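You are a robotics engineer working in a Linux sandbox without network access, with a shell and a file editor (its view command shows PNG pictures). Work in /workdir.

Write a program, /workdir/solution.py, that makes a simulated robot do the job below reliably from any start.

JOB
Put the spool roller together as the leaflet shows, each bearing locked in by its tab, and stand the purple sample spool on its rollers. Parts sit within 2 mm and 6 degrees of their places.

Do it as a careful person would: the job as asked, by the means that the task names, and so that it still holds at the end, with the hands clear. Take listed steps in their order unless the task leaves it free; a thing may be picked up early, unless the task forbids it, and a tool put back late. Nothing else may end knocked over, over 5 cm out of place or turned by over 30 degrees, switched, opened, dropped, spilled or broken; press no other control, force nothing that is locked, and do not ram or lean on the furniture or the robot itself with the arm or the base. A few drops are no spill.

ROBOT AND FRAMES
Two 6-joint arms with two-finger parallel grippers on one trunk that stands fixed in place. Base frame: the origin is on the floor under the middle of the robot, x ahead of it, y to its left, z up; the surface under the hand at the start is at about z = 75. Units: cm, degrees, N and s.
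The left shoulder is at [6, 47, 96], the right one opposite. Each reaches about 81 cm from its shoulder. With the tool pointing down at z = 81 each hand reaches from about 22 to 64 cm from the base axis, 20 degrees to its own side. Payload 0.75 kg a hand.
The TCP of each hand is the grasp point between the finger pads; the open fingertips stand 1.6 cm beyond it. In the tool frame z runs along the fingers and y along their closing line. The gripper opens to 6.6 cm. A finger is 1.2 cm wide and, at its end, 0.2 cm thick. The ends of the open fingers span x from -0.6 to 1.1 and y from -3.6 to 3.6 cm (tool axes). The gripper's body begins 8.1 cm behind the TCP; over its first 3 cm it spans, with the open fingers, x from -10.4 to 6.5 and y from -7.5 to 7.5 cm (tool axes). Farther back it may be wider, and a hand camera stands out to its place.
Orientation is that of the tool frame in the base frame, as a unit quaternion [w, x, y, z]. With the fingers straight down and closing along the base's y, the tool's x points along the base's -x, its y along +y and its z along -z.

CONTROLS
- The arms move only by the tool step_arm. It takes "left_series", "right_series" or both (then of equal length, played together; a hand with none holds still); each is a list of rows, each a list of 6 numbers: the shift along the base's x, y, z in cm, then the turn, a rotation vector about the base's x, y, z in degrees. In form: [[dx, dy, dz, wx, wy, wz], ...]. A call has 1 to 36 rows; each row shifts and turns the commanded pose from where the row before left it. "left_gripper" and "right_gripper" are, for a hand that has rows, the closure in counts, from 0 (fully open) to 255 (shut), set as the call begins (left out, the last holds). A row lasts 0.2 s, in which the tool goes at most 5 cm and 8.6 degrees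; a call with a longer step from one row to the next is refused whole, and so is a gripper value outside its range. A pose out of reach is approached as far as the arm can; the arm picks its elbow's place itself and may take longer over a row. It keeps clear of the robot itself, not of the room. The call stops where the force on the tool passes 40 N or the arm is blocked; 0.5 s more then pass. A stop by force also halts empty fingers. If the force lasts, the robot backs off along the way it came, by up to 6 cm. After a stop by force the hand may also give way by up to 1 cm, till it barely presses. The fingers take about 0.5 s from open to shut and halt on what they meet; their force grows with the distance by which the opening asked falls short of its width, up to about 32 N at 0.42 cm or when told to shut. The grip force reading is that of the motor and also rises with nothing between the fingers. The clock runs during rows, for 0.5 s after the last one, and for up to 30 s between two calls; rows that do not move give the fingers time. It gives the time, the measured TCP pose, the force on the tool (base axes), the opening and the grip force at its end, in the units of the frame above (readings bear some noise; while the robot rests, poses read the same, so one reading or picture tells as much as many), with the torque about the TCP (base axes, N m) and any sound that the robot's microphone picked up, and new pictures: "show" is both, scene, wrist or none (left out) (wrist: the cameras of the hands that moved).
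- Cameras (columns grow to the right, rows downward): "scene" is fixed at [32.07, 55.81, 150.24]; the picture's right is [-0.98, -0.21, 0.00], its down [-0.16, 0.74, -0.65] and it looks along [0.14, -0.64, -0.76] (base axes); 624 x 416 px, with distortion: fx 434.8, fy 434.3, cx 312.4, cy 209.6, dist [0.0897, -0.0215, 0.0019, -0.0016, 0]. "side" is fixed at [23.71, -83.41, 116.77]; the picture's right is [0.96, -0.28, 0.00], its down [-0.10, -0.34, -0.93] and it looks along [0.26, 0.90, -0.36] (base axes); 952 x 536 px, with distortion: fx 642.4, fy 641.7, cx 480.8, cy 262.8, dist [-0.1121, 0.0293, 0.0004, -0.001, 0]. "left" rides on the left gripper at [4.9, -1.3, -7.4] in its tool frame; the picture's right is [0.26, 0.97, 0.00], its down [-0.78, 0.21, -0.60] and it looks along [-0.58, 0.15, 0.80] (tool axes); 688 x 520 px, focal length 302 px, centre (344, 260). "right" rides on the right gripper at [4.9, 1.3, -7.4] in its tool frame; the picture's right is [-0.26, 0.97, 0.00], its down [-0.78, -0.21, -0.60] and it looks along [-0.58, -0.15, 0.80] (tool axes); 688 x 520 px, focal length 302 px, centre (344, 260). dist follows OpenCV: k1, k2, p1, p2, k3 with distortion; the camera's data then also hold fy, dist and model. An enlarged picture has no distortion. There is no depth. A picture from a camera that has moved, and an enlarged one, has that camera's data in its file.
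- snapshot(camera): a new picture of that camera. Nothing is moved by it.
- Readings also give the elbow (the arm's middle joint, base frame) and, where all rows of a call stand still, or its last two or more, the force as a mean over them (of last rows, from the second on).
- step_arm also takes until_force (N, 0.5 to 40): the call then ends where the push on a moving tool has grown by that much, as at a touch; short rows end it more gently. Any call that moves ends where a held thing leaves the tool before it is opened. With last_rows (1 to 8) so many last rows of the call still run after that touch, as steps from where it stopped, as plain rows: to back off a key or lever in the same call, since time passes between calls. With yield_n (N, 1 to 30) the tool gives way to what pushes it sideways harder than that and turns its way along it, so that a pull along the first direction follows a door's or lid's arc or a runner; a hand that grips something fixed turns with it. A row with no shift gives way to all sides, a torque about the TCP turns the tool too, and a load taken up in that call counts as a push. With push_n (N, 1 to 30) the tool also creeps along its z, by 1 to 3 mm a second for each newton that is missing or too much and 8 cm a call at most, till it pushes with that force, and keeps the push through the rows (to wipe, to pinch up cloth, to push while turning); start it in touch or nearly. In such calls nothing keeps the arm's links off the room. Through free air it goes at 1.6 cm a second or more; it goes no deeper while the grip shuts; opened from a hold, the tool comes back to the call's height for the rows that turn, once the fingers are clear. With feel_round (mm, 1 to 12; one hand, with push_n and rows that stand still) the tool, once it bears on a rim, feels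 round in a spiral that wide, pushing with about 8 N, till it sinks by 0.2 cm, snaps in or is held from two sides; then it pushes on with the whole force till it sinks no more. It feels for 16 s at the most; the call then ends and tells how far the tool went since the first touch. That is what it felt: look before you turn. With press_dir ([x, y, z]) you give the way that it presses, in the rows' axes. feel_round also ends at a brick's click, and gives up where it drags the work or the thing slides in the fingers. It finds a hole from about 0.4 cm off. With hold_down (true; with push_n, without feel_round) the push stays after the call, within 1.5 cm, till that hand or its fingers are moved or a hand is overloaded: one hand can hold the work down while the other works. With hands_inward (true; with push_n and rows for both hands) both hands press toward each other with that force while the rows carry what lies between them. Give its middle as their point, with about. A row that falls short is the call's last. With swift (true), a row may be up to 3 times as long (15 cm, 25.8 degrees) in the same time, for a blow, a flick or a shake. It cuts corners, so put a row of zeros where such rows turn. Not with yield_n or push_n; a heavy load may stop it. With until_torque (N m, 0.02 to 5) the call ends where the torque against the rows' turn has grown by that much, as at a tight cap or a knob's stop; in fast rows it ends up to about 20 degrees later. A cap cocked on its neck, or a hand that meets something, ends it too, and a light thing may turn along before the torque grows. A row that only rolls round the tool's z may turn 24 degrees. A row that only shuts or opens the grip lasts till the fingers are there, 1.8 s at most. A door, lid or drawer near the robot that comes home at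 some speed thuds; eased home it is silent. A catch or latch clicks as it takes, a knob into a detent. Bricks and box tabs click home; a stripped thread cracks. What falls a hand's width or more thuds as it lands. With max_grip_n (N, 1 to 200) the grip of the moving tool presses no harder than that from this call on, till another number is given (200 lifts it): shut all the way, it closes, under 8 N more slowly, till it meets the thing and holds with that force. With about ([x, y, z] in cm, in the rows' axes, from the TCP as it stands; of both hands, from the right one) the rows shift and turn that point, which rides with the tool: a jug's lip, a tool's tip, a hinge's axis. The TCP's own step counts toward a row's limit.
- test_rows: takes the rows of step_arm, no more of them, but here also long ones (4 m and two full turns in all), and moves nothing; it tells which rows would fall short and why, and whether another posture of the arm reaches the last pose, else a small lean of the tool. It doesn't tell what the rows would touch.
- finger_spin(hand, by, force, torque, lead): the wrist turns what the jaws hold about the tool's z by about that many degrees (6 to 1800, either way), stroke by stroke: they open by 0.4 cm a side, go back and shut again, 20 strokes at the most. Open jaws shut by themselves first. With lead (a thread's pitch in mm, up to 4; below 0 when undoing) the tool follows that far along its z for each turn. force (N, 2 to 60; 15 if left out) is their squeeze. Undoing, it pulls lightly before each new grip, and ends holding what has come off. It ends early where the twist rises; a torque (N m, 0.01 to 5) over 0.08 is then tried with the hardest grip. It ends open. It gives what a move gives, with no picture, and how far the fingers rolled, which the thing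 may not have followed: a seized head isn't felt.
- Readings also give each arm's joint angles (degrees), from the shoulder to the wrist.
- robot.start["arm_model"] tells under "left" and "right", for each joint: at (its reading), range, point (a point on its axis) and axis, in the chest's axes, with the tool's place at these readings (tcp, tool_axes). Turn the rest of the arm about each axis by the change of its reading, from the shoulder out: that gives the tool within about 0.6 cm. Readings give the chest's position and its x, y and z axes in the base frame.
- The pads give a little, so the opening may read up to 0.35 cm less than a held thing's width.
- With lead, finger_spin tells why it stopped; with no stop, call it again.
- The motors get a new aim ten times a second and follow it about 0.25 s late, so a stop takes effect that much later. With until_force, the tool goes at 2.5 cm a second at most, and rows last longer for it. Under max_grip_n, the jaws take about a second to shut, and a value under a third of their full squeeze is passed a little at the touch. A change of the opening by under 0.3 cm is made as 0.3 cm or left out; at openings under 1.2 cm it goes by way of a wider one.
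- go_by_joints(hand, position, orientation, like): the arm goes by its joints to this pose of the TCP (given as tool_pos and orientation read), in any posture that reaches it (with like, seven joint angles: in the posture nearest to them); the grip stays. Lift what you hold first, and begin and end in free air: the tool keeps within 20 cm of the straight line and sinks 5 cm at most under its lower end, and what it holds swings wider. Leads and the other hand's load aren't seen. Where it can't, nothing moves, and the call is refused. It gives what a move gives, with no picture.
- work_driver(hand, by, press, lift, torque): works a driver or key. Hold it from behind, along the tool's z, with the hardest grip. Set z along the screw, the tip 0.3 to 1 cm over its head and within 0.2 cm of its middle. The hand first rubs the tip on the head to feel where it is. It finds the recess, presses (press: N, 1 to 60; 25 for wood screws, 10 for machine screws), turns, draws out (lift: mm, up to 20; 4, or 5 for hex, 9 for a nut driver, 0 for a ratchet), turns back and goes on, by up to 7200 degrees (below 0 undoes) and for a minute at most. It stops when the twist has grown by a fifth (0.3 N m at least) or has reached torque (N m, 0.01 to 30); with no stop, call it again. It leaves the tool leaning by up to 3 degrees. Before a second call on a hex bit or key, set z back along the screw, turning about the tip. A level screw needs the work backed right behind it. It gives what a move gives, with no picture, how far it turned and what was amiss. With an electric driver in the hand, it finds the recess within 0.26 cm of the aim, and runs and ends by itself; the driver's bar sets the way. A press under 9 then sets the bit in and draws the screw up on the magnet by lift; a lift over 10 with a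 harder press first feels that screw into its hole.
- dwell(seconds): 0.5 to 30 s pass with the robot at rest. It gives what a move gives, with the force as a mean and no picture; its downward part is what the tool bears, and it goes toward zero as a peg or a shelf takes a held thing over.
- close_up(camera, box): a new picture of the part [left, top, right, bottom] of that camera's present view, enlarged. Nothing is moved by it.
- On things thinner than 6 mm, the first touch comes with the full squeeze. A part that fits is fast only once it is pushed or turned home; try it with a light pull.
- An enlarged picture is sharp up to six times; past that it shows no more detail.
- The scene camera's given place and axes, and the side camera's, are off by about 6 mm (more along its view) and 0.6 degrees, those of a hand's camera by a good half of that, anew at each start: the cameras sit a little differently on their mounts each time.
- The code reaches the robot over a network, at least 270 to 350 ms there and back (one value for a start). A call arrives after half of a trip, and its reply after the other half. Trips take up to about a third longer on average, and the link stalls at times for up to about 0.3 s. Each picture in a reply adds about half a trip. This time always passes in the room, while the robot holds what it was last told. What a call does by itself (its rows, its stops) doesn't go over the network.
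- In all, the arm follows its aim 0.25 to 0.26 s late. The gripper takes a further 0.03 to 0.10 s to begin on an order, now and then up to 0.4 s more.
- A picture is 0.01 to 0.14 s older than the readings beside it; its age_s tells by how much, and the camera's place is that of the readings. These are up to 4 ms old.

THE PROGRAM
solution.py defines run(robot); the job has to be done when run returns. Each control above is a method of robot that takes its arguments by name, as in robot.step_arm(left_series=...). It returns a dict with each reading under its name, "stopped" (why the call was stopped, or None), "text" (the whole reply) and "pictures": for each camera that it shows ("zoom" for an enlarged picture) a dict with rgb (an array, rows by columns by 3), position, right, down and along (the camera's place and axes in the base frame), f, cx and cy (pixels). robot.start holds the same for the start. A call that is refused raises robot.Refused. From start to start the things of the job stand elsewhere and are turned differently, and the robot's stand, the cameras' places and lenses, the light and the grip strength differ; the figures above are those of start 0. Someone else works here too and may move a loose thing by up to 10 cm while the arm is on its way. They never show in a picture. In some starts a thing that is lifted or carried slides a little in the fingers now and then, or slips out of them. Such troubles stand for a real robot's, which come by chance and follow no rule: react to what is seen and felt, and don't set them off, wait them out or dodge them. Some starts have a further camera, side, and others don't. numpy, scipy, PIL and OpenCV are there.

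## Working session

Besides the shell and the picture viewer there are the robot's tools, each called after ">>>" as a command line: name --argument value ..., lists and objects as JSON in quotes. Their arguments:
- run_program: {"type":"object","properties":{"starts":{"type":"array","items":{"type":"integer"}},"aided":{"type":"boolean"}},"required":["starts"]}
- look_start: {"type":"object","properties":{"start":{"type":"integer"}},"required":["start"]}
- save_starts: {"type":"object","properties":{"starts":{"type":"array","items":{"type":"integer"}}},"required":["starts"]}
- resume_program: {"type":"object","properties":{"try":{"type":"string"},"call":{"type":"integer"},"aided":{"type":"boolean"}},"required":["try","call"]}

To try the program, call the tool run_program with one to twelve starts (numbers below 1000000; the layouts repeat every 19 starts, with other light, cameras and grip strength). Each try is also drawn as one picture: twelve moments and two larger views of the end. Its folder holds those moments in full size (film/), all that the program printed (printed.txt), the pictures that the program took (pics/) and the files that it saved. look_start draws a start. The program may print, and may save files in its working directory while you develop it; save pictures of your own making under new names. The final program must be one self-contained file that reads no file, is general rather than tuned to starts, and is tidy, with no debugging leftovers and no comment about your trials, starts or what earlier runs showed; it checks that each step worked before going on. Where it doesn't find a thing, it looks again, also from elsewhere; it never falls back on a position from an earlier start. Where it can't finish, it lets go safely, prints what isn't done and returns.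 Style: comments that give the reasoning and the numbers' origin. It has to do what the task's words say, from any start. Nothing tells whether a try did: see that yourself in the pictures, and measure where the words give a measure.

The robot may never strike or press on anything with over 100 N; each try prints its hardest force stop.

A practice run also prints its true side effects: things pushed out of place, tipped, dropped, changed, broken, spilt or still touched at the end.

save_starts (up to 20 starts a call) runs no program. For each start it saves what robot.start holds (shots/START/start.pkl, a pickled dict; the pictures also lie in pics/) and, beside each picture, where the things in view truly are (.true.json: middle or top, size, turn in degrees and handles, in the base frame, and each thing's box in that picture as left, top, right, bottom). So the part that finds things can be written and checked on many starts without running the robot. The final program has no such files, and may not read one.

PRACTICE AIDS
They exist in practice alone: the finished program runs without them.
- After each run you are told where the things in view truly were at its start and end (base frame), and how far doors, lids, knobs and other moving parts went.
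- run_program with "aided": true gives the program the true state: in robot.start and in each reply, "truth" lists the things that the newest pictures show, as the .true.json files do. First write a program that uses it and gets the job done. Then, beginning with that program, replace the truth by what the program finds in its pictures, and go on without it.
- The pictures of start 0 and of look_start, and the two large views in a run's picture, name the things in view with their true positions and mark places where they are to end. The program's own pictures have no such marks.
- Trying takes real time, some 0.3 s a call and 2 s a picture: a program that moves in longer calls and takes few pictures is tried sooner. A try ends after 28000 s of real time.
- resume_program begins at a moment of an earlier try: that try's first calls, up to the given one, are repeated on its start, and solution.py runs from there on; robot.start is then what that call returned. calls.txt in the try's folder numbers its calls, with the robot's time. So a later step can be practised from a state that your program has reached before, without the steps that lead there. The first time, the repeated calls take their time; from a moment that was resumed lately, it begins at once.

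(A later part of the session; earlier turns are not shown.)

```bash
cd /workdir/dev; cat src/10_geo.py src/20_shapes.py src/30_arm.py
```

```text
"""Put the spool roller together as the leaflet shows and stand the sample spool on it."""
import collections
import copy
import functools
import itertools
import math

import cv2
import numpy as np
from scipy.ndimage import gaussian_filter1d
from scipy.spatial import ConvexHull

X, Y, UP = np.eye(3)
RAD = math.pi / 180


def rot(vector):
    """The rotation matrix of a rotation vector in degrees."""
    return cv2.Rodrigues(np.asarray(vector, float) * RAD)[0]


def rotvec(R):
    return cv2.Rodrigues(np.ascontiguousarray(R))[0].ravel() / RAD


def pose(turn=(0, 0, 0), at=(0, 0, 0)):
    """A 4 x 4 pose from a rotation (matrix or vector) and a place."""
    T = np.eye(4)
    T[:3, :3] = turn if np.ndim(turn) == 2 else rot(turn)
    T[:3, 3] = at
    return T


def inv(T):
    return pose(T[:3, :3].T, -T[:3, :3].T @ T[:3, 3])


def carry(T, points):
    return np.asarray(points) @ T[:3, :3].T + T[:3, 3]


def nudge(T, step):
    """T shifted by step[:3] and turned in place by step[3:], both along the outer axes."""
    return pose(rot(step[3:]) @ T[:3, :3], T[:3, 3] + step[:3])


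def shifted(T, by):
    return pose(T[:3, :3], T[:3, 3] + by)


def back_off(T, by):
    return T @ pose(at=(0, 0, -by))


def about(pivot, turn, by=(0, 0, 0)):
    """The motion that turns about a point and then shifts."""
    return pose(turn, np.add(pivot, by)) @ pose(at=np.negative(pivot))


def heading(T):
    return math.atan2(T[1, 0], T[0, 0]) / RAD


def level(T, z):
    """T set upright at that height."""
    return pose((0, 0, heading(T)), (*T[:2, 3], z))


def apart(T, T0):
    """The nudge that takes T0 to T."""
    return np.concatenate([T[:3, 3] - T0[:3, 3], rotvec(T[:3, :3] @ T0[:3, :3].T)])


def unit(v):
    return v / (np.linalg.norm(v, axis=-1, keepdims=True) + 1e-12)


def norm(v):
    return float(np.linalg.norm(v))


def angle(a, b):
    return math.acos(np.clip(unit(a) @ unit(b), -1, 1)) / RAD


def spread(sigmas, T=None, pivot=None):
    """The covariance of a nudge of T, from deviations along and about the axes of pivot."""
    cov = np.diag(np.square(sigmas, dtype=float))
    if T is None:
        return cov
    pivot = T if pivot is None else pivot
    A = np.kron(np.eye(2), pivot[:3, :3])
    A[:3, 3:] = np.cross(pivot[:3, :3].T, T[:3, 3] - pivot[:3, 3]).T * RAD
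    return A @ cov @ A.T


def blurred(info, cov):
    """What is left of an information matrix once an error of covariance cov is added."""
    return info - info @ np.linalg.solve(info + np.linalg.inv(cov), info)


def fuse(expected, cov, seen, info):
    """Weigh a pose seen against one expected; gives the result and their misfit in deviations."""
    miss = apart(seen, expected)
    step = np.linalg.solve(np.linalg.inv(cov) + info, info @ miss)
    return nudge(expected, step), math.sqrt(max(0.0, miss @ blurred(info, cov) @ miss))


AXES = {'x': (1, 2, 0), 'y': (2, 0, 1), 'z': (0, 1, 2)}


def lift(axis, flat, height):
    """Points in space from points in the plane across an axis."""
    points = np.zeros((len(flat), 3))
    a, b, c = AXES[axis]
    points[:, a], points[:, b], points[:, c] = flat[:, 0], flat[:, 1], height
    return points


def polygon(centre, radius, corners):
    turn = (np.arange(corners) + 0.5) * 2 * np.pi / corners
    return np.c_[np.cos(turn), np.sin(turn)] * radius + centre


def hull(points):
    """The planes (normal, distance) of the convex body round these points."""
    return np.unique(np.round(ConvexHull(points).equations * [1, 1, 1, -1], 6) + 0.0, axis=0)


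def drum(axis, centre, radius, start, end):
    flat = polygon(centre, radius, 48 if radius > 3 else 24)
    return hull(np.vstack([lift(axis, flat, start), lift(axis, flat, end)]))


class Shape:
    """A body of convex pieces, each less an optional convex cut, with points along its edges."""

    face = None

    def __init__(self, spacing):
        self.spacing = spacing
        self.pieces, self.drums, self.lines = [], [], []

    def line(self, a, b, drawn=False):
        a, b = np.array(a, float), np.array(b, float)
        n = max(1, round(norm(b - a) / self.spacing))
        self.lines.append((a + np.outer((np.arange(n) + 0.5) / n, b - a),
                           np.tile(unit(b - a), (n, 1)), np.full(n, drawn)))

    def circle(self, axis, centre, radius, height, drawn=False):
        rim = polygon(0, 1, max(12, round(2 * np.pi * radius / self.spacing)))
        self.lines.append((lift(axis, rim * radius + centre, height),
                           lift(axis, rim[:, ::-1] * [-1, 1], 0), np.full(len(rim), drawn)))

    def loft(self, bottom, top, cut=None, edges=True):
        self.pieces.append((hull(np.vstack([bottom, top])), cut))
        for i in range(len(top) if edges else 0):
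            self.line(bottom[i - 1], bottom[i])
            self.line(top[i - 1], top[i])
            self.line(bottom[i], top[i])

    def prism(self, axis, corners, start, end, **options):
        corners = np.array(corners, float)
        self.loft(lift(axis, corners, start), lift(axis, corners, end), **options)

    def box(self, x0, x1, y0, y1, z0, z1, **options):
        self.prism('z', [(x0, y0), (x1, y0), (x1, y1), (x0, y1)], z0, z1, **options)

    def cylinder(self, axis, centre, radius, start, end, cut=None, rims=True):
        self.pieces.append((drum(axis, centre, radius, start, end), cut))
        for height in (start, end) if rims else ():
            self.circle(axis, centre, radius, height)
        n = max(2, round(abs(end - start) / self.spacing))
        self.drums.append((axis, np.array(centre, float), radius,
                           start + (np.arange(n) + 0.5) / n * (end - start)))

    def done(self):
        """Keep the points on real edges: a small ring round those is not half full, nor all."""
        points, tangents, drawn = map(np.concatenate, zip(*self.lines))
        a = unit(np.cross(tangents, np.eye(3)[np.abs(tangents).argmin(1)]))
        ring = polygon(0, 1, 16)
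        ring = a[:, None] * ring[:, :1] + np.cross(tangents, a)[:, None] * ring[:, 1:]
        solid = self.distance(points[:, None] + 0.03 * ring) < 1e-6
        count = solid.sum(1)
        keep = drawn | ((count > 0) & (count <= 6)) | ((count >= 10) & (count <= 14))
        first = np.unique(np.round(points / 0.02).astype(int), axis=0, return_index=True)[1]
        keep &= np.isin(np.arange(len(points)), first)
        self.points, self.tangents = points[keep], tangents[keep]
        self.outward = unit((ring * ~solid[..., None]).sum(1)[keep])
        self.skin = np.vstack([self.points] + [
            lift(axis, polygon(centre, radius, 12), height)
            for axis, centre, radius, heights in self.drums for height in heights[::4]])
        self.low, self.high = self.skin.min(0), self.skin.max(0)
        self.centre = (self.low + self.high) / 2
        self.radius = np.linalg.norm(self.skin - self.centre, axis=1).max()
        return self

    def distance(self, points):
        """How far points lie outside the body; too little off corners, which errs safe."""
        nearest = np.full(points.shape[:-1], np.inf)
        for planes, cut in self.pieces:
            d = (points @ planes[:, :3].T - planes[:, 3]).max(-1)
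            if cut is not None:
                d = np.maximum(d, -(points @ cut[:, :3].T - cut[:, 3]).max(-1))
            nearest = np.minimum(nearest, d)
        return nearest

    def nearest(self, points, far):
        """The least distance of these points, if it is under far."""
        near = points[((points > self.low - far) & (points < self.high + far)).all(1)]
        return min(far, self.distance(near).min()) if len(near) else far

    def edges(self, eye):
        """Points, tangents and outward ways of all edges, with the round sides seen from eye."""
        found = [(self.points, self.tangents, self.outward)]
        for axis, centre, radius, heights in self.drums:
            x, y = eye[list(AXES[axis][:2])] - centre
            for side in (-1, 1):
                turn = math.atan2(y, x) + side * math.acos(radius / max(radius, math.hypot(x, y)))
                way = np.tile([math.cos(turn), math.sin(turn)], (len(heights), 1))
                found.append((lift(axis, centre + radius * way, heights),
                              lift(axis, 0 * way, 1), lift(axis, way, 0)))
        return map(np.concatenate, zip(*found))

    def hides(self, eye, points):
        """Which of the sight lines from eye to points pass through the body."""
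        rays = (points - eye).astype(np.float32)
        along = np.clip(rays @ (self.centre - eye) / (rays * rays).sum(1), 0, 1)
        near = np.linalg.norm(eye + along[:, None] * rays - self.centre, axis=1) < self.radius + 0.3
        hidden = np.zeros(len(points), bool)

        def span(planes, rays):
            slope = planes[:, :3].astype(np.float32) @ rays.T + np.float32(1e-12)
            t = (planes[:, 3] - planes[:, :3] @ eye).astype(np.float32)[:, None] / slope
            return np.where(slope < 0, t, 0).max(0), np.where(slope > 0, t, 1).min(0).clip(max=1)

        for planes, cut in self.pieces:
            left = np.flatnonzero(near & ~hidden)
            if not len(left):
                break
            enter, leave = span(planes, rays[left])
            hit = enter < leave
            if cut is not None and hit.any():
                cut_enter, cut_leave = span(cut, rays[left[hit]])
                hit[hit] = (cut_enter > enter[hit]) | (cut_leave < leave[hit])
            hidden[left[hit]] = True
        return hidden


class Group:
    """Several (shape, pose) as one rigid shape, to be fitted to a picture together."""

    face = None

    def __init__(self, members):
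        self.members = members
        skin = np.vstack([carry(T, shape.skin) for shape, T in members])
        self.centre = (skin.min(0) + skin.max(0)) / 2
        self.radius = np.linalg.norm(skin - self.centre, axis=1).max()

    def edges(self, eye):
        found = []
        for shape, T in self.members:
            points, tangents, outward = shape.edges(carry(inv(T), eye))
            found.append((carry(T, points), tangents @ T[:3, :3].T, outward @ T[:3, :3].T))
        return map(np.concatenate, zip(*found))

    def hides(self, eye, points):
        return np.any([shape.hides(carry(inv(T), eye), carry(inv(T), points)) for shape, T in self.members], axis=0)


def clearance(bodies, others, far=1.0):
    """The least gap between two lists of (shape, pose) and to the table, if it is under far."""
    for shape, T in bodies:
        middle = carry(T, shape.centre)
        if middle[2] - shape.radius < TABLE + far:
            far = min(far, (shape.skin @ T[2, :3]).min() + T[2, 3] - TABLE)
        for other, U in others:
            if far > 0 and norm(carry(U, other.centre) - middle) < shape.radius + other.radius + far:
                between = inv(U) @ T
                far = other.nearest(carry(between, shape.skin), far)
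                far = shape.nearest(carry(inv(between), other.skin), far)
    return far


TABLE, TRAY_FLOOR = 75.0, 75.4
SEAT_X, SEAT_Z = 3.0, 3.4
SLOT_Y, SLOT_FLOOR, BASE_TOP = 3.65, 0.4, 1.3
HOLE_X = -5.64


def frame_shape():
    """Origin under the middle of the plate; x along it, y toward the housings, z up."""
    s = Shape(0.25)
    t = 0.567
    s.box(-5.2, 5.2, -t, t, 0, 1.4)
    for m in (-1, 1):
        c, seat = m * SEAT_X, (SEAT_Z, m * SEAT_X)
        pocket = drum('y', seat, 1.12, t - 0.72, 3)
        for k, end in ((m, m * 5.2), (-m, 0)):
            s.prism('y', [(1.4, end), (5, end), (5, c + k * 0.587), (4.8, c + k * 0.417),
                          (1.4, c + k * 0.417)], -t, t, cut=pocket)
            s.box(c + k * 1.525, c + k * 1.9, t, 1.189, 2.8, 4.98)
            s.box(c + k * 1.213, c + k * 1.525, 0.93, 1.189, 2.8, 4.98)
            s.line((c + k * 0.934, t, 2.8), (c + k * 0.934, 1.937, 2.8))
        s.box(c - 0.417, c + 0.417, -t, t, 1.4, 2.98, cut=pocket)
        s.box(c - 1.9, c + 1.9, t, 1.937, 1.9, 2.8, cut=drum('y', seat, 1.11, t - 0.01, 3))
        for radius, y in ((1.12, t), (1.12, t - 0.72), (1.11, 1.937)):
            s.circle('y', seat, radius, y)
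    return s.done()


def tab_shape():
    """Origin under the middle of the blade; x along its width, z up to the rounded head."""
    s = Shape(0.15)
    s.box(-1.5, 1.5, -0.15, 0.15, 0, 2.4)
    r = 0.1
    low, high = np.array([-1.1, -0.6, 2.4]) + r, np.array([1.1, 0.6, 3.6]) - r
    for axis, (a, b, c) in AXES.items():
        grown = np.eye(3)[c] * r
        s.box(*np.c_[low - grown, high + grown].ravel(), edges=False)
        for centre in itertools.product((low[a], high[a]), (low[b], high[b])):
            s.cylinder(axis, centre, r, low[c], high[c], rims=False)
    return s.done()


def bearing_shape():
    """A 608 bearing about the y axis, with the rims of its red seal."""
    s = Shape(0.15)
    s.face = Y
    s.cylinder('y', (0, 0), 1.1, -0.35, 0.35, cut=drum('y', (0, 0), 0.4, -1, 1))
    for y, radius in itertools.product((-0.35, 0.35), (0.4, 0.6, 0.925)):
        s.circle('y', (0, 0), radius, y, drawn=True)
    return s.done()


def roller_shape():
    """Body, flanges and stubs about the y axis."""
    s = Shape(0.2)
    s.cylinder('y', (0, 0), 0.9, -2.7, 2.7)
    for m in (-1, 1):
        s.cylinder('y', (0, 0), 1.3, m * 2.7, m * 3.0)
        s.cylinder('y', (0, 0), 0.39, m * 3.0, m * 4.15)
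    return s.done()


def guide_shape():
    """Origin under the post; the ring's axis lies along x."""
    s = Shape(0.15)
    s.box(-0.5, 0.5, -0.6, 0.6, 0, 2.9)
    s.cylinder('x', (0, 3.6), 1.0, -0.5, 0.5, cut=drum('x', (0, 3.6), 0.45, -1, 1))
    for x in (-0.5, 0.5):
        s.circle('x', (0, 3.6), 0.45, x)
    return s.done()


def base_shape():
    """Origin under the middle; the slots run along x, and the square hole lies at -x."""
    s = Shape(0.3)
    s.box(-6.6, 6.6, -6.5, 6.5, 0, SLOT_FLOOR, edges=False)
    for m in (-1, 1):
        for y0, y1 in ((0.62, 3.03), (4.27, 6.5)):
            s.box(-6.6, 6.6, m * y0, m * y1, 0, BASE_TOP, edges=False)
        for k in (-1, 1):
            s.box(k * 5.24, k * 6.6, m * 3.03, m * 4.27, 0, BASE_TOP, edges=False)
            s.line((k * 5.24, m * 3.03, BASE_TOP), (k * 5.24, m * 4.27, BASE_TOP))
            s.line((-5.24, m * (SLOT_Y + k * 0.62), BASE_TOP), (5.24, m * (SLOT_Y + k * 0.62), BASE_TOP))
        s.box(m * 6.6, HOLE_X + m * 0.52, -0.62, 0.62, 0, BASE_TOP, edges=False)
        s.line((HOLE_X - 0.52, m * 0.62, BASE_TOP), (HOLE_X + 0.52, m * 0.62, BASE_TOP))
        s.line((HOLE_X + m * 0.52, -0.62, BASE_TOP), (HOLE_X + m * 0.52, 0.62, BASE_TOP))
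        for z in (0, BASE_TOP):
            s.line((m * 6.6, -5.9, z), (m * 6.6, 5.9, z), drawn=True)
            s.line((-6, m * 6.5, z), (6, m * 6.5, z), drawn=True)
    return s.done()


def spool_shape():
    """Flanges and wound filament about the y axis."""
    s = Shape(0.5)
    hub = drum('y', (0, 0), 2.7, -4, 4)
    s.cylinder('y', (0, 0), 5.7, -2.21, 2.21, cut=hub)
    for m in (-1, 1):
        s.cylinder('y', (0, 0), 6.6, m * 2.21, m * 2.5, cut=hub)
        s.circle('y', (0, 0), 2.7, m * 2.5)
    return s.done()


def rails_shape(inner, outer, half_length, height):
    """Two low rails along y, on which a round part lies."""
    s = Shape(0.25)
    for m in (-1, 1):
        s.box(m * inner, m * outer, -half_length, half_length, 0, height)
    return s.done()


def holder_shape(half_x, half_y, wall, height):
    """A low wall round the place of a part on a tray."""
    s = Shape(0.25)
    for m in (-1, 1):
        s.box(-half_x - wall, half_x + wall, m * half_y, m * (half_y + wall), 0, height)
        s.box(m * half_x, m * (half_x + wall), -half_y, half_y, 0, height)
    return s.done()


# Cross-sections of a finger in the tool's axes, from the tip back: z, x from and to, y from and to.
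# Its inner face leans, so the tip touches first.
FINGER = [(1.6, -0.145, 0.85, 0, 0.155), (-2.5, -1.65, 1.64, 0.4, 2.0),
          (-3.6, -2.6, 2.6, 0.5, 3.1), (-8.1, -2.7, 2.7, 0.9, 3.6)]


def finger_sections(side, gap=0.0):
    return [np.array([(x1, y0, z), (x0, y0, z), (x0, y1, z), (x1, y1, z)]) * [1, side, 1] + [0, side * gap / 2, 0]
            for z, x0, x1, y0, y1 in FINGER]


def finger_shape(side):
    s = Shape(0.2)
    sections = finger_sections(side)
    s.loft(*sections[:2])
    s.spacing = 1.0
    s.loft(np.vstack(sections[1:3]), sections[3], edges=False)
    for i, k in itertools.product(range(4), (2, 3)):
        s.line(sections[k][i], sections[k][i - 1], drawn=True)
        s.line(sections[k][i], sections[k - 1][i], drawn=True)
    return s.done()


def fingertips_shape(gap):
    """The ends of both fingers, whose straight edges show where the camera sits."""
    s = Shape(0.15)
    for side in (-1, 1):
        tip, middle = finger_sections(side, gap)[:2]
        s.loft(tip, middle, edges=False)
        for i in range(4):
            s.line(tip[i - 1], tip[i], drawn=True)
            s.line(tip[i], tip[i] + 0.7 * (middle[i] - tip[i]), drawn=True)
    return s.done()


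def palm_shape():
    """The gripper's body, its camera and the wrist."""
    s = Shape(0.8)
    s.box(-2.4, 2.4, -7.6, 7.6, -10.4, -7.7)
    s.box(2.4, 6.6, -2.5, 2.5, -9.9, -7.1)
    s.box(-10.8, 3, -2.7, 2.7, -14.4, -9.9)
    s.box(-4, 4, -4, 4, -24, -14.4)
    return s.done()


def block(*bounds):
    s = Shape(2.0)
    s.box(*bounds)
    return s.done()


def tray_shape():
    s = holder_shape(9.5, 16.0, 0.5, 0.9)
    s.box(-10, 10, -16.5, 16.5, -0.4, 0, edges=False)
    return s


FINGERS = {side: finger_shape(side) for side in (-1, 1)}
PALM = palm_shape()
FOREARM_BODY = block(-3, 3, -3, 3, 0, 30)
STAND = block(0, 12.5, -60, 60, 76, 92)
CLUTTER = block(20, 24, -60, 60, TABLE, 100)



UPPER_ARM, FOREARM, HAND = 30.594, 30.0, 20.0
ELBOW_BEND = 11.31
DOWN = np.diag([-1.0, 1.0, -1.0])
OPEN, PAD_X = 6.6, 0.35
PAD = np.array([PAD_X, 0, 1.2])
VIEW, FOCAL = np.array([688, 520]), 302.3
STIFFNESS = np.array([43, 265, 227, 78, 37, 10.4]) * 100 * RAD
DEAD_BAND = np.array([0.2, 0.72, 0.43, 0.1, 0.1, 0.3])
WEIGHT = np.array([[0, 0, 0, 0], [1.0, 0.46, 0.09, 0], [0, 0.62, 0, 0], [0, 0, 0.63, 0], [0, 0, 0.52, 0], [0, 0, 0, -0.23]])


class Stopped(Exception):
    """A move ended early."""


def play(orders, gap=None):
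    """Send joint aims, a row each, to one arm or to both: orders is {arm: aims}."""
    rows = {arm: arm.rows(aims) for arm, aims in orders.items()}
    grips = {} if gap is None else {arm.name + '_gripper': round(255 * (1 - min(gap, OPEN) / OPEN)) for arm in orders}
    first = next(iter(orders))
    for i in range(0, len(rows[first]), 36):
        reply = first.robot.step_arm(**{arm.name + '_series': rows[arm][i:i + 36] for arm in orders}, **grips)
        for arm, aims in orders.items():
            arm.read(reply)
            arm.aim = aims[:i + 36][-1]
        if reply['stopped']:
            for arm in orders:
                arm.take_aim()
            raise Stopped(reply['stopped'])
        # Friction alone shows as up to 15 N, and no step here needs more than 10 N besides.
        if max(norm(arm.force) for arm in orders) > 28:
            raise Stopped('the hand presses on something')


class Arm:
    """One arm, moved in true poses: its readings are corrected by what its camera has seen."""

    def __init__(self, robot, name):
        self.robot, self.name = robot, name
        self.side = 1 if name == 'left' else -1
        self.shoulder = np.array([6.0, 47.0 * self.side, 96.0])
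        self.signs = np.array([-self.side, 1, 1, -self.side, 1, -self.side])
        self.read(robot.start)
        self.aim = self.q.copy()
        self.sag, self.empty_sag = np.zeros(6), np.zeros(6)
        self.held, self.hold, self.grasp = None, None, None
        self.drawn_mount = inv(self.read_pose) @ camera_pose(robot.start['pictures'][name])
        self.set_errors(np.zeros(18))

    def set_errors(self, errors):
        """Offsets of the six joints, of the arm's foot (a nudge) and of the camera on its mount."""
        self.errors = errors
        self.foot = nudge(pose(at=self.shoulder), errors[6:12]) @ pose(at=-self.shoulder)
        self.mount = nudge(self.drawn_mount, errors[12:])

    def links(self, q):
        """The tool's pose by the drawing, with each joint's axis and a point on it."""
        a = q * self.signs
        turned = rot((0, 0, a[0]))
        forearm = turned @ rot((0, a[1] + a[2], 0))
        rolled = forearm @ rot((0, 0, a[3]))
        R = rolled @ rot((0, a[4], 0)) @ rot((0, 0, a[5]))
        elbow = self.shoulder + UPPER_ARM * (turned @ rot((0, a[1] + ELBOW_BEND, 0)))[:, 2]
        wrist = elbow + FOREARM * forearm[:, 2]
        axes = np.array([UP, turned[:, 1], turned[:, 1], forearm[:, 2], rolled[:, 1], R[:, 2]])
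        points = np.array([self.shoulder, self.shoulder, elbow, wrist, wrist, wrist])
        return pose(R, wrist + HAND * R[:, 2]), axes * self.signs[:, None], points

    def solve(self, T, least_bend=0.0):
        """The joint angles (elbow up) of a pose by the drawing; the arm stretches out if too far."""
        x, y, z = T[:3, 3] - HAND * T[:3, 2] - self.shoulder
        cos = (x * x + y * y + z * z - UPPER_ARM ** 2 - FOREARM ** 2) / (2 * UPPER_ARM * FOREARM)
        bend = max(least_bend * RAD, math.acos(min(1.0, max(-1.0, cos))))
        heading = math.atan2(y, x)
        rise = math.atan2(math.hypot(x, y), z) - math.atan2(
            FOREARM * math.sin(bend), UPPER_ARM + FOREARM * math.cos(bend))
        M = (rot((0, 0, heading / RAD)) @ rot((0, (rise + bend) / RAD, 0))).T @ T[:3, :3]
        q = np.array([heading, rise, bend, math.atan2(M[1, 2], M[0, 2]),
                      math.acos(min(1.0, max(-1.0, M[2, 2]))), math.atan2(M[2, 1], -M[2, 0])])
        return q / RAD * self.signs + [0, -ELBOW_BEND, ELBOW_BEND, 0, 0, 0]

    def tool_at(self, q):
        return self.foot @ self.links(q + self.errors[:6])[0]

    def joints_for(self, T):
        return self.solve(inv(self.foot) @ T, 15) - self.errors[:6]

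    def room(self, T):
        """By how many degrees the joints keep inside their working ranges at this pose."""
        q = self.joints_for(T)
        stretch = norm(T[:3, 3] - HAND * T[:3, 2] - carry(self.foot, self.shoulder))
        return min(np.min(q - [-60, -60, 0, -110, 18, -168]), np.min([130, 67, 160, 110, 121, 168] - q),
                   6 * (59.8 - stretch))

    @property
    def tool(self):
        return self.tool_at(self.q)

    def read(self, reply):
        w, *v = reply[self.name + '_orientation']
        turn = unit(np.array(v)) * 2 * math.atan2(norm(v), w) / RAD
        self.read_pose = pose(turn, reply[self.name + '_tool_pos'])
        self.q = self.solve(self.read_pose)
        self.gap = reply[self.name + '_finger_gap']
        self.force = np.array(reply[self.name + '_contact_force'])
        self.reply = reply

    def rows(self, aims):
        poses = [self.links(q)[0] for q in [self.aim, *aims]]
        return [apart(b, a).tolist() for a, b in zip(poses, poses[1:])]

    def take_aim(self):
        """Give the arm its own pose as its aim, so that the aim is known again."""
        self.aim = self.q.copy()
        self.read(self.robot.go_by_joints(hand=self.name, position=list(self.reply[self.name + '_tool_pos']),
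                                          orientation=list(self.reply[self.name + '_orientation'])))

    def droop(self, q):
        """How far the aims must lead the joints to carry the arm's weight."""
        T, axes, points = self.links(q)
        levers = np.array([unit(points[2] - points[1]), unit(points[3] - points[2]), T[:3, 2], T[:3, 0]])
        return self.sag + (axes * (WEIGHT @ np.cross(levers, UP))).sum(1)

    def pressing(self, T, force, rows=3):
        """Aims that lead to T and beyond it by as much as makes the soft joints push with that force."""
        q = self.joints_for(T)
        _, axes, points = self.links(q)
        bend = np.cross(axes, carry(T, PAD) - points) @ force / STIFFNESS
        goal = q + self.droop(q) + bend + DEAD_BAND * np.clip((q - self.q) / 0.1 + bend / DEAD_BAND, -1, 1)
        return [self.aim + (goal - self.aim) * (i + 1) / rows for i in range(rows)] + [goal]

    def press(self, force):
        play({self: self.pressing(self.tool, force)})

    def follow(self, path, speed=2.5, rest=2, learn=0.25, gap=None):
        """Move through joint angles in free air, at most speed cm a row, and learn the sag."""
        aims, before, last = [], self.q, self.aim
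        for q in path:
            way = np.clip((q - before) / 0.1, -1, 1)
            goal = q + self.droop(q) + DEAD_BAND * way
            step = apart(self.links(goal)[0], self.links(last)[0])
            n = math.ceil(max(norm(step[:3]) / speed, np.abs(goal - last).max() / (2.4 * speed),
                              norm(step[3:]) / 6.5, 1e-6))
            aims += [last + (goal - last) * (i + 1) / n for i in range(n)]
            start, before, last = before, q, goal
        play({self: aims + [last] * rest}, gap)
        slack = self.aim - self.q - self.droop(self.q)
        moved = np.abs(self.q - start) > 0.12
        expected = np.where(moved, DEAD_BAND * np.sign(self.q - start), np.clip(slack, -DEAD_BAND, DEAD_BAND))
        self.sag += (slack - expected) * learn

    def line(self, T, start=None):
        """Joint angles along the straight way to T."""
        start = self.tool if start is None else start
        step = apart(T, start)
        n = math.ceil(max(norm(step[:3]) / 2.0, norm(step[3:]) / 5, 1e-6))
        return [self.joints_for(nudge(start, step * (i + 1) / n)) for i in range(n)]

    def move(self, T, **options):
        self.follow(self.line(T), **options)

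    def glide(self, *poses, speed=0.25):
        """Move slowly through these poses, on a way where the tool may touch something."""
        path = [q for a, b in zip((self.tool, *poses), poses) for q in self.line(b, a)]
        self.follow(path, speed, rest=1, learn=0)

    def settle(self, T, point=PAD):
        """Correct until a point of the tool is where it would be at T; the joints scatter by 1 mm."""
        for _ in range(3):
            if norm((carry(self.tool, point) - carry(T, point)) * [1, 1, 0.6]) < 0.1:
                break
            self.follow([self.joints_for(T)], rest=1)

    def grip(self, gap):
        play({self: [self.aim] * 4}, gap)

    def take_up(self, thing, grasp, hold):
        """Note that the hand has a thing, at the pose hold in the tool's axes."""
        self.held, self.grasp, self.hold, self.empty_sag = thing, grasp, hold, self.sag.copy()

    def put_off(self):
        """Note that the hand bears its thing no more."""
        self.held.T, self.held, self.sag = self.tool @ self.hold, None, self.empty_sag

    def fingers(self, T=None, gap=None):
        """The fingers as (shape, pose), with the tool at T."""
        T, gap = self.tool if T is None else T, self.gap if gap is None else gap
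        return [(shape, T @ pose(at=(0, side * gap / 2, 0))) for side, shape in FINGERS.items()]

    def bulk(self, T):
        """The gripper's body and the forearm as (shape, pose), with the tool at T."""
        _, axes, points = self.links(self.joints_for(T) + self.errors[:6])
        along = unit(points[3] - points[2])
        forearm = self.foot @ pose(np.array([np.cross(axes[2], along), axes[2], along]).T, points[2])
        return [(PALM, T), (FOREARM_BODY, forearm)]

    def load(self, T):
        return [(self.held.shape, T @ self.hold)] if self.held else []

    def body(self, T, gap):
        return self.fingers(T, gap) + self.bulk(T) + self.load(T)

    def sight(self, point, turn, tilt):
        """A way from point to the camera: tilt off the vertical, and turned inward from the way to the shoulder."""
        x, y, _ = self.shoulder - point
        return rot((0, 0, math.atan2(y, x) / RAD + self.side * turn)) @ rot((0, tilt, 0)) @ UP

    def picture(self, point=None, radius=None):
        """A picture of the whole view, or an enlarged one of that radius round a point."""
        if point is None:
            reply = self.robot.snapshot(camera=self.name)
        else:
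            x, y, z = carry(inv(self.tool @ self.mount), point)
            z = max(z, 1.0)
            half = VIEW / 2 * np.clip(radius * FOCAL / z / (VIEW[1] / 2), 1 / 6, 1)
            middle = np.clip(VIEW / 2 + np.array([x, y]) * FOCAL / z, half, VIEW - half)
            reply = self.robot.close_up(camera=self.name, box=[round(v) for v in (*(middle - half), *(middle + half))])
        raw, = reply['pictures'].values()
        # The arm creeps a little between calls; the camera's given place tells how far.
        self.q = self.solve(camera_pose(raw) @ inv(self.drawn_mount))
        return Picture(raw, self.tool @ self.mount, self.fingers() + self.load(self.tool))
```

```bash
cd /workdir/dev; cat src/40_vision.py src/50_kinds.py src/60_calib.py
```

```text
LOOSE = spread([0.5, 0.5, 0.4, 6, 6, 6])
ORANGE, GREEN, BLUE, PURPLE = (4, 32), (100, 155), (205, 245), (255, 305)


def camera_pose(raw):
    return pose(rotvec(np.array([raw['right'], raw['down'], raw['along']], float).T), raw['position'])


class View:
    """What a hand camera sees from a pose; f and centre are those of the picture, in pixels."""

    def __init__(self, camera, f=FOCAL, centre=VIEW / 2):
        self.camera, self.f, self.centre = camera, f, centre

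    def project(self, points):
        p = carry(inv(self.camera), points)
        return p[..., :2] / np.maximum(p[..., 2:], 0.1) * self.f + self.centre

    def rays(self, pixels):
        flat = (np.asarray(pixels) - self.centre) / self.f
        return np.concatenate([flat, np.ones(flat.shape[:-1] + (1,))], -1) @ self.camera[:3, :3].T

    def on_level(self, pixels, z):
        rays = self.rays(pixels)
        return self.camera[:3, 3] + rays * (z - self.camera[2, 3]) / np.minimum(rays[..., 2:], -1e-3)

    def scale(self, point):
        """Pixels a centimetre at that place."""
        return self.f / max(1.0, (point - self.camera[:3, 3]) @ self.camera[:3, 2])

    def hidden(self, points, others):
        hidden = np.zeros(len(points), bool)
        for shape, T in others:
            back = inv(T)
            hidden |= shape.hides(carry(back, self.camera[:3, 3]), carry(back, points))
        return hidden

    def outline(self, shape, T, others=(), most=2000):
        """The edge points in view, their pixels and the edges' normals in the picture."""
        points, tangents, outward = (a[::1 + len(a) // most] for a in shape.edges(carry(inv(T), self.camera[:3, 3])))
        outside, ahead, points = (carry(T, p) for p in (points + 0.03 * outward, points + 1e-3 * tangents, points))
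        pixels = self.project(points)
        along = self.project(ahead) - pixels
        # An edge that points at the camera has no direction to speak of.
        seen = np.linalg.norm(along, axis=1) > 0.25e-3 * self.scale(carry(T, shape.centre))
        seen &= (pixels > 3).all(1) & (pixels < VIEW - 4).all(1)
        seen[seen] = ~self.hidden(outside[seen], [(shape, T), *others])
        return points[seen], pixels[seen], unit(along[seen])[:, ::-1] * [-1, 1]

    def in_view(self, shape, T, others):
        """The share of the shape's outline that is in the picture and not hidden by others."""
        points, _, outward = shape.edges(carry(inv(T), self.camera[:3, 3]))
        points = carry(T, (points + 0.03 * outward)[::3])
        points = points[~self.hidden(points, [(shape, T)])]
        pixels = self.project(points)
        share = np.mean((pixels > 3).all(1) & (pixels < VIEW - 4).all(1) & ~self.hidden(points, others))
        if shape.face is None:
            return share
        # Seen edge on, a bearing is a mirror between two lines; its face shows well from 25 degrees on.
        return share * min(1.0, abs(T[:3, :3] @ shape.face @ unit(T[:3, 3] - self.camera[:3, 3])) / 0.42)


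class Picture(View):
    """A hand camera's picture, with the camera's true pose and the fingers in front of it."""

    def __init__(self, raw, camera, fingers):
        super().__init__(camera, raw['f'], np.array([raw['cx'], raw['cy']]))
        self.rgb, self.fingers = raw['rgb'], fingers
        # The root evens out the contrast of edges on dark and on bright things.
        self.image = np.sqrt(self.rgb.astype(np.float32) + 4)

    def steps(self, pixels, normals, reach):
        """Places and strengths of the colour steps along each normal, within reach pixels."""
        offsets = np.arange(-reach, reach + 1.0)
        lines = pixels[:, None] + offsets[:, None] * normals[:, None] - 0.5
        along = (normals[:, ::-1] * [1, -1])[:, None]
        profile = sum(cv2.remap(self.image, (lines + k * along).astype(np.float32), None, cv2.INTER_LINEAR,
                                borderMode=cv2.BORDER_REPLICATE) for k in (-1.7, 0, 1.7)) / 3
        slope = np.linalg.norm(gaussian_filter1d(profile, 1.0, axis=1, order=1, mode='nearest'), axis=2)
        left, middle, right = slope[:, :-2], slope[:, 1:-1], slope[:, 2:]
        exact = 0.5 * (left - right) / np.minimum(left - 2 * middle + right, -1e-6)
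        peak = (middle > left) & (middle >= right) & (middle > 0.07)
        return offsets[1:-1] + np.clip(exact, -0.5, 0.5), np.minimum(middle, 0.8) * peak

    def fit(self, shape, T, cov, others=(), reach=10.0):
        """Lay the shape's edges on the picture's, with T and cov as what is known beforehand.

        Gives the pose, what the picture tells of it (an information matrix) and the share of
        the edge points that lie on an edge.
        """
        known, prior = T, np.linalg.inv(cov)
        info, share = np.zeros((6, 6)), 0.0
        for width in np.geomspace(reach, 1.2, 2 + round(2.5 * math.log(reach))):
            points, pixels, normals = self.outline(shape, T, others)
            if len(points) < 12:
                return T, np.zeros((6, 6)), 0.0
            p = carry(inv(self.camera), points)
            pull = np.c_[normals, -(normals * p[:, :2]).sum(1) / p[:, 2]] * self.f / p[:, 2:]
            pull = pull @ self.camera[:3, :3].T
            J = np.c_[pull, np.cross(points - T[:3, 3], pull) * RAD]
            places, strengths = self.steps(pixels, normals, int(2.5 * width) + 3)
            off, step, rows = apart(T, known), np.zeros(6), np.arange(len(J))
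            for _ in range(5):
                weights = strengths * np.exp(-0.5 * ((places - (J @ step)[:, None]) / width) ** 2)
                best = weights.argmax(1)
                weight, place = weights[rows, best] / width ** 2, places[rows, best]
                info = J.T @ (J * weight[:, None])
                step = np.linalg.solve(info + prior, J.T @ (weight * place) - prior @ off)
            T = nudge(T, step)
            share = np.mean((np.abs(place - J @ step) < 1.5) & (strengths[rows, best] > 0.1))
        return T, info, share

    @functools.lru_cache(8)
    def maps(self, kind, shrink):
        """How well the picture shows an edge in each of eight directions, and the kind's colour."""
        small = cv2.resize(self.image, None, fx=shrink, fy=shrink, interpolation=cv2.INTER_AREA)
        dx, dy = (cv2.Sobel(small, cv2.CV_32F, a, 1 - a) / 8 for a in (1, 0))
        maps = []
        for turn in np.arange(8) * np.pi / 8:
            across = np.linalg.norm(dx * math.cos(turn) + dy * math.sin(turn), axis=2)
            along = np.linalg.norm(dx * math.sin(turn) - dy * math.cos(turn), axis=2)
            edge = np.clip((across - 1.2 * along) / 0.35, 0, 1)
            maps.append(cv2.blur(cv2.dilate(edge, np.ones((3, 3))), (3, 3)) - 0.5 * cv2.blur(edge, (15, 15)))
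        maps.append(cv2.resize(self.colour(kind), small.shape[1::-1], interpolation=cv2.INTER_AREA))
        return np.array(maps, np.float32)

    @functools.lru_cache(8)
    def colour(self, kind):
        """Where the picture has the colour of this kind of part, from 0 to 1."""
        smooth = cv2.blur(self.rgb, (3, 3))
        hue, saturation, value = cv2.split(cv2.cvtColor(smooth, cv2.COLOR_RGB2HSV_FULL).astype(np.float32))
        if kind.colour == 'black':
            return np.float32(value < 0.55 * np.percentile(value, 85))
        if kind.colour == 'white':
            # The bench and the trays are yellowish, whatever the camera's colour cast.
            blue, bright = (smooth[..., 2] + 12.0) / (smooth[..., 1] + 12.0), value > 0.5 * np.percentile(value, 85)
            return np.float32(np.clip((blue - np.median(blue[bright])) / 0.05, 0, 1) * bright * (saturation < 90))
        if kind.colour == 'red':
            # A seal is so dark in the shade that only a lead of red over equal green and blue is left.
            red, green, blue = cv2.split(smooth.astype(np.float32))
            return np.clip((red - green - 1.5 * np.abs(green - blue) - 1) / (0.35 * red + 4), 0, 1)
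        low, high = kind.colour
        # Glare pales a face. Orange gets no allowance for that: the floor of the room is a pale orange.
        least = 110 - 0.25 * value * (kind.colour != ORANGE)
        return np.float32(((hue * 360 / 256 - low) % 360 < high - low) & (saturation > least) & (value > 20))

    def spots(self, kind, T, others=()):
        """The pixels at which a part at T must show its colour."""
        points = carry(T, kind.spots)
        pixels = self.project(points[~self.hidden(points, [*others] + [(kind.shape, T)] * kind.painted)])
        return pixels[((pixels > 0) & (pixels < VIEW - 1)).all(1)]

    def coloured(self, kind, T, others=(), unseen=0.0):
        x, y = self.spots(kind, T, others).astype(int).T
        return self.colour(kind)[y, x].mean() if len(x) > 2 else unseen

    def spill(self, kind, T, others):
        """How much of a band 1.5 mm outside the part's silhouette has its colour too."""
        _, pixels, normals = self.outline(kind.shape, T, others, 300)
        width = max(3.0, 0.15 * self.scale(carry(T, kind.shape.centre)))
        band = np.vstack([pixels + width * normals, pixels - width * normals])
        band = band[((band > 0) & (band < VIEW - 1)).all(1)]
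        alike = [(kind.shape, T), *self.fingers] + [body for body in others if body[0] is kind.shape]
        x, y = band[~self.hidden(self.camera[:3, 3] + 99 * self.rays(band), alike)].astype(int).T
        return self.colour(kind)[y, x].sum() / (len(x) + 1)

    def merit(self, kind, fit, others):
        """How good a fit is: edges alone can't tell a face of a part from the whole of it."""
        T, _, share = fit
        return share + 0.3 * self.coloured(kind, T, others) - 0.5 * self.spill(kind, T, others)

    def search(self, kind, poses, reach, others=()):
        """These poses with scores, each shifted by up to reach cm to where edges and colour agree."""
        shape = kind.shape
        scale = self.scale(carry(poses[0], shape.centre))
        shrink = min(1.0, 1.25 ** round(math.log(kind.detail / scale, 1.25)))
        maps = self.maps(kind, shrink)
        r = math.ceil(reach * scale * shrink)
        limit = np.array(maps.shape[:0:-1]) - 1
        windows = np.lib.stride_tricks.sliding_window_view(np.pad(maps, ((0, 0), (r, r), (r, r))),
                                                           (2 * r + 1, 2 * r + 1), axis=(1, 2))
        found = []
        for T in poses:
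            _, pixels, normals = self.outline(shape, T, others, 250)
            spots = self.spots(kind, T, others)
            if len(pixels) < 25:
                continue
            ways = np.round(np.arctan2(normals[:, 1], normals[:, 0]) / (np.pi / 8)).astype(int) % 8
            (x, y), (u, v) = (np.clip(p * shrink, 0, limit).astype(int).T for p in (pixels, spots))
            score = windows[ways, y, x].sum(0) / (len(x) + 8) + 0.5 * windows[8, v, u].sum(0) / (len(u) + 1)
            shift = (np.array(np.unravel_index(score.argmax(), score.shape)[::-1]) - r) / shrink
            middle = carry(T, shape.centre)
            found.append((score.max(), shifted(T, self.on_level(self.project(middle) + shift, middle[2]) - middle)))
        return sorted(found, key=lambda f: -f[0])

    def candidates(self, kind):
        """The pixels at which such a part is likely: where its colour gathers."""
        height = TRAY_FLOOR + kind.height / 2
        scale = self.scale(self.on_level(self.centre, height))
        amount = cv2.GaussianBlur(self.colour(kind), (0, 0), min(25.0, 0.25 * kind.shape.radius * scale))
        pixels = []
        for _ in range(120):
            y, x = np.unravel_index(amount.argmax(), amount.shape)
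            if amount[y, x] < kind.least_colour:
                break
            pixels.append(np.array([x, y]))
            size = kind.shape.radius * self.scale(self.on_level(pixels[-1], height))
            cv2.circle(amount, (int(x), int(y)), max(3, int(0.9 * size)), 0, -1)
        return pixels

    def best_fit(self, kind, starts, cov, others):
        """The best fit from several poses. The size of a thing tells its distance only to about 1 %."""
        shape, fits = kind.shape, []
        for T in starts:
            width = np.clip(0.3 * self.scale(carry(T, shape.centre)), 4, 14)
            fits.append(self.fit(shape, T, cov, others, reach=width))
        T, info, share = max(fits, key=lambda fit: self.merit(kind, fit, others))
        sight = np.r_[carry(T, shape.centre) - self.camera[:3, 3], 0, 0, 0]
        return T, blurred(info, spread([0.01] * 3 + [0.1] * 3) + np.outer(sight, sight) * 0.01 ** 2), share

    def match(self, kind, poses, reach, others, tries=4):
        """Search round these poses and fit the best few."""
        found = [T for _, T in self.search(kind, poses, reach, self.fingers)[:tries]]
        return self.best_fit(kind, found + poses[:1], LOOSE, others)

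    def shows(self, kind, T, share, others, view):
        """Whether a fit is to be believed: by its edges, its colour and how much of the part is in view."""
        return (share >= SURE and self.in_view(kind.shape, T, others) >= view
                and self.coloured(kind, T, others) >= (0.25 if kind.painted else 0.45)
                and (kind.colour not in (GREEN, BLUE) or self.spill(kind, T, others) < 0.2))


class Kind:
    """A kind of part: its shape, its colour and the ways in which it can rest on a floor."""

    def __init__(self, name, shape, rests, colour, detail, spots=None, least_colour=0.3):
        self.name, self.shape, self.colour, self.detail = name, shape, colour, detail
        self.least_colour, self.height = least_colour, shape.high[2] - shape.low[2]
        # The colour shows at spots on the surface or, if the part is all of that colour, throughout.
        grid = np.random.default_rng(0).uniform(shape.low, shape.high, (1000, 3))
        self.inside = grid[shape.distance(grid) < -0.05][:60]
        self.painted = spots is not None
        self.spots = spots if self.painted else self.inside
        self.rests = []
        for turn, period in rests:
            points = carry(pose(turn), shape.skin)
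            self.rests.append((pose(turn, -np.r_[(rot(turn) @ shape.centre)[:2], points[:, 2].min()]), period))

    def settled(self, T, floor):
        """The pose nearest to T in which the part rests on that floor."""
        up = T[:3, :3] @ min((rest[2, :3] for rest, _ in self.rests), key=lambda up: angle(up, T[2, :3]))
        T = about(carry(T, self.shape.centre), unit(np.cross(up, UP)) * angle(up, UP)) @ T
        return shifted(T, UP * (floor - carry(T, self.shape.points)[:, 2].min()))

    def overlaps(self, T, bodies):
        """Whether the part at T would share much of its room with one of the bodies."""
        return any(np.mean(shape.distance(carry(inv(U) @ T, self.inside)) < 0) > 0.3 for shape, U in bodies)

    def poses(self, place, step=12, rests=None):
        return [pose((0, 0, yaw), place) @ rest for rest, period in self.rests[:rests] for yaw in np.arange(0, period, step)]


FRAME = Kind('frame', frame_shape(), [((0, 0, 0), 360), ((90, 0, 0), 360), ((-90, 0, 0), 360)], ORANGE, 7)
ROLLER = Kind('roller', roller_shape(), [((0, 0, 0), 180)], 'white', 9)
BEARING = Kind('bearing', bearing_shape(), [((0, 0, 0), 180), ((90, 0, 0), 1)], 'red', 18,
               np.vstack([lift('y', polygon(0, 0.76, 16), y) for y in (-0.36, 0.36)]), 0.04)
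TAB = Kind('tab', tab_shape(), [((79.3, 0, 0), 360), ((0, 0, 0), 180), ((180, 0, 0), 180)], BLUE, 12)
GUIDE = Kind('guide', guide_shape(), [((0, 0, 0), 180), ((0, 90, 0), 360), ((84, 0, 0), 360)], GREEN, 12)
SPOOL = Kind('spool', spool_shape(), [((0, 0, 0), 180), ((90, 0, 0), 1)], PURPLE, 5,
             np.vstack([lift('y', polygon(0, 5.75, 24), y) for y in (-1.4, 0, 1.4)]))
BASE = Kind('base', base_shape(), [((0, 0, 0), 360)], 'black', 6)
FRAME_HOLDER = holder_shape(5.25, 0.6, 0.3, 0.8)
TRAY, TRAY_Y = tray_shape(), 13.02
SURE = 0.7
PARTS = {FRAME: 2, SPOOL: 1, BASE: 1, TAB: 4, GUIDE: 1, ROLLER: 2, BEARING: 4}
# What is fixed on a tray: (shape, x, y), from the holder of its frame, with y toward the tray's middle.
ON_BOTH = [(FRAME_HOLDER, 0, 0), (TRAY, 0, TRAY_Y), (rails_shape(0.85, 1.25, 3.5, 0.25), 6.2, 9.02),
           *[(holder_shape(0.8, 0.37, 0.3, 0.35), x, 6.02) for x in (0, -5)],
           *[(holder_shape(1.53, 0.18, 0.3, 0.8), x, 10.82) for x in (0, -5.5)]]
FIXTURES = [[(shape, pose(at=(x * side, y, 0))) for shape, x, y in ON_BOTH + [own]]
            for side, own in ((1, (holder_shape(0.57, 0.68, 0.28, 0.67), 0, 21.02)),
                              (-1, (rails_shape(2.35, 2.85, 3.0, 0.5), 0, 21.82)))]


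def grasp_pose(point, closing, ahead, depth):
    """The tool's pose with the middle of its pads on point and its tips depth beyond that."""
    R = np.array([np.cross(closing, ahead), closing, ahead]).T
    return pose(R, point - R @ (PAD_X, 0, 1.6 - depth))


Grasp = collections.namedtuple('Grasp', 'pose width gap cost')


def fan(point, closing, width, depth, leans, cost=0.0, slacks=(0.9, 0.5), ahead=-UP, flipped=0.0):
    """Grasps on one pair of faces that lean about the closing line, the camera on either side."""
    return [Grasp(grasp_pose(np.array(point), m * closing, rot(closing * lean) @ ahead, depth), width, width + slack,
                  cost + 1.5 * i + flipped * (m < 0))
            for lean in leans for m in (1, -1) for i, slack in enumerate(slacks)]


GRASPS = {
    BASE: fan((0, 0, 1.0), Y, 6.06, 0.3, (0, -15, 15), 0, [0.54]) + fan((0, 0, 1.15), Y, 6.06, 0.25, (-30, 30, -42, 42), 0, [0.54]),
    FRAME: fan((0, 0, 4.4), Y, 1.13, 0.55, [0], 0, [1.2]) + fan((0, 0, 4.75), Y, 1.13, 0.45, (-12, 12), 0.5, [1.2])
    + [g for x in (-1.45, 1.45) for g in fan((x, 0.31, 4.5), Y, 1.76, 0.6, (-35, -20, 20, 35), 1.5, [1.2])]
    + [g for x in (-4.3, 4.3) for g in fan((x, 0, 4.7), X, 1.78, 0.35, (-45, 45), 6, [0.4])],
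    ROLLER: fan((0, 0, 0), X, 1.8, 0.45, (0, 12, 24, 36)),
    BEARING: fan((0, 0.46, 0), X, 2.2, 0.35, (-25, -32), flipped=5) + fan((0, 0.4, 0), X, 2.2, 0.25, (-45, -55), 2)
    + fan((0, 0, 0.5), Y, 0.7, 0.3, [0], 1),
    TAB: fan((0, 0, 3.1), X, 2.2, 0.35, (0, 15)) + fan((0, 0, 3.25), X, 2.2, 0.25, (30, 40, 50, 60))
    + fan((0, 0, 3.35), X, 2.2, 0.25, (75, 90, 105, 120)) + fan((0, 0, 3.0), Y, 1.2, 0.4, (0, 15, 30), 0.3)
    + [g for lean in (-35, -20, 0, 20, 35) for g in fan((0.3 * np.sign(lean), 0.17 + 0.5 * abs(math.sin(lean * RAD)), 3.0), UP, 1.2, 0, [lean], 2, [1.0], -Y)],
    GUIDE: fan((0, 0, 3.75), X, 1.0, 0.6, (0, 15, 30, 45)) + fan((0, 0, 3.6), Y, 2.0, 0.35, (0, 15, 30, 45), 1),
    SPOOL: fan((0, 0, 5.4), Y, 5.0, 0.9, (0, 15, 30, 42), 0, [1.6]),
}
FLIPS = [np.eye(4), pose((0, 0, 180))]
SPINS = [pose((0, spin, 0)) @ flip for spin in range(-180, 180, 12) for flip in FLIPS]
TURNS = {BASE: FLIPS[:1], FRAME: FLIPS[:1], ROLLER: SPINS, BEARING: SPINS, TAB: FLIPS, GUIDE: FLIPS, SPOOL: FLIPS}


class Thing:
    """A part at pose T. Once it is built in, seat is its pose on the base."""

    def __init__(self, kind, T):
        self.kind, self.shape, self.T, self.seat = kind, kind.shape, T, None
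        self.tried = []

    @property
    def centre(self):
        return carry(self.T, self.shape.centre)


def joined(kind, members):
    """Several (shape, pose) as a kind of their own, to be sought by the colour of kind."""
    group = copy.copy(kind)
    group.shape = Group(members)
    group.spots = np.vstack([np.zeros((0, 3))] + [carry(T, kind.spots) for shape, T in members if shape is kind.shape])
    return group


ERROR_SIGMAS = np.array([1.5, 1, 1, 2.5, 2.5, 2, 0.6, 0.6, 1.0, 0.4, 0.4, 0.4, 0.25, 0.25, 0.3, 0.4, 0.4, 0.4])


def swing(axes, points, place):
    """The nudges, as columns, that a degree about each of these axes gives to a thing at place."""
    return np.vstack([np.cross(axes, place - points).T * RAD, np.transpose(axes)])


class Calibration:
    """Finds both arms' errors from many views of things that stand still (least squares)."""

    def __init__(self, arms):
        self.arms = arms
        self.marks, self.views = [], []

    def add_mark(self, T):
        """A thing whose height and tilt are known, as it rests on a floor."""
        self.marks.append([T, T])
        return len(self.marks) - 1

    def add_view(self, arm, mark, camera, T, info, slack):
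        """Note a fit; mark None stands for the arm's own fingers, which belong at its tool."""
        back = np.kron(np.eye(2), camera[:3, :3])
        self.views.append((arm, arm.q.copy(), mark, inv(camera) @ T, back.T @ blurred(info, slack) @ back))

    def solve(self):
        """Gives each view's misfit, in deviations."""
        sigmas = np.r_[ERROR_SIGMAS, ERROR_SIGMAS, [9, 9, 0.03, 0.4, 0.4, 20] * len(self.marks)]
        for _ in range(4):
            off = np.concatenate([arm.errors for arm in self.arms] + [apart(*mark) for mark in self.marks])
            A, b, misfits = np.diag(sigmas ** -2.0), -off / sigmas ** 2, []
            for arm, q, mark, seen, info in self.views:
                tool, axes, points = arm.links(q + arm.errors[:6])
                tool = arm.foot @ tool
                camera = tool @ arm.mount
                T, J = camera @ seen, np.zeros((6, len(sigmas)))
                mine = J[:, 18 * self.arms.index(arm):]
                mine[:3, 12:15] = tool[:3, :3]
                mine[:, 15:18] = swing(tool[:3, :3].T, camera[:3, 3], T[:3, 3])
                if mark is not None:
                    mine[:, :6] = swing(axes, points, T[:3, 3])
                    mine[:3, 6:9] = np.eye(3)
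                    mine[:, 9:12] = swing(np.eye(3), arm.shoulder, T[:3, 3])
                    J[:, 36 + 6 * mark:42 + 6 * mark] = -np.eye(6)
                miss = apart(T, tool if mark is None else self.marks[mark][0])
                turn = np.kron(np.eye(2), camera[:3, :3])
                weight = turn @ info @ turn.T
                misfits.append(math.sqrt(max(0, miss @ weight @ miss) / 6))
                weight = weight / (1 + (misfits[-1] / 2) ** 2)
                A += J.T @ weight @ J
                b -= J.T @ weight @ miss
            step = np.linalg.solve(A, b)
            for i, arm in enumerate(self.arms):
                arm.set_errors(arm.errors + step[18 * i:18 * i + 18])
            for mark, move in zip(self.marks, step[36:].reshape(-1, 6)):
                mark[0] = nudge(mark[0], move)
        return np.array(misfits)
```

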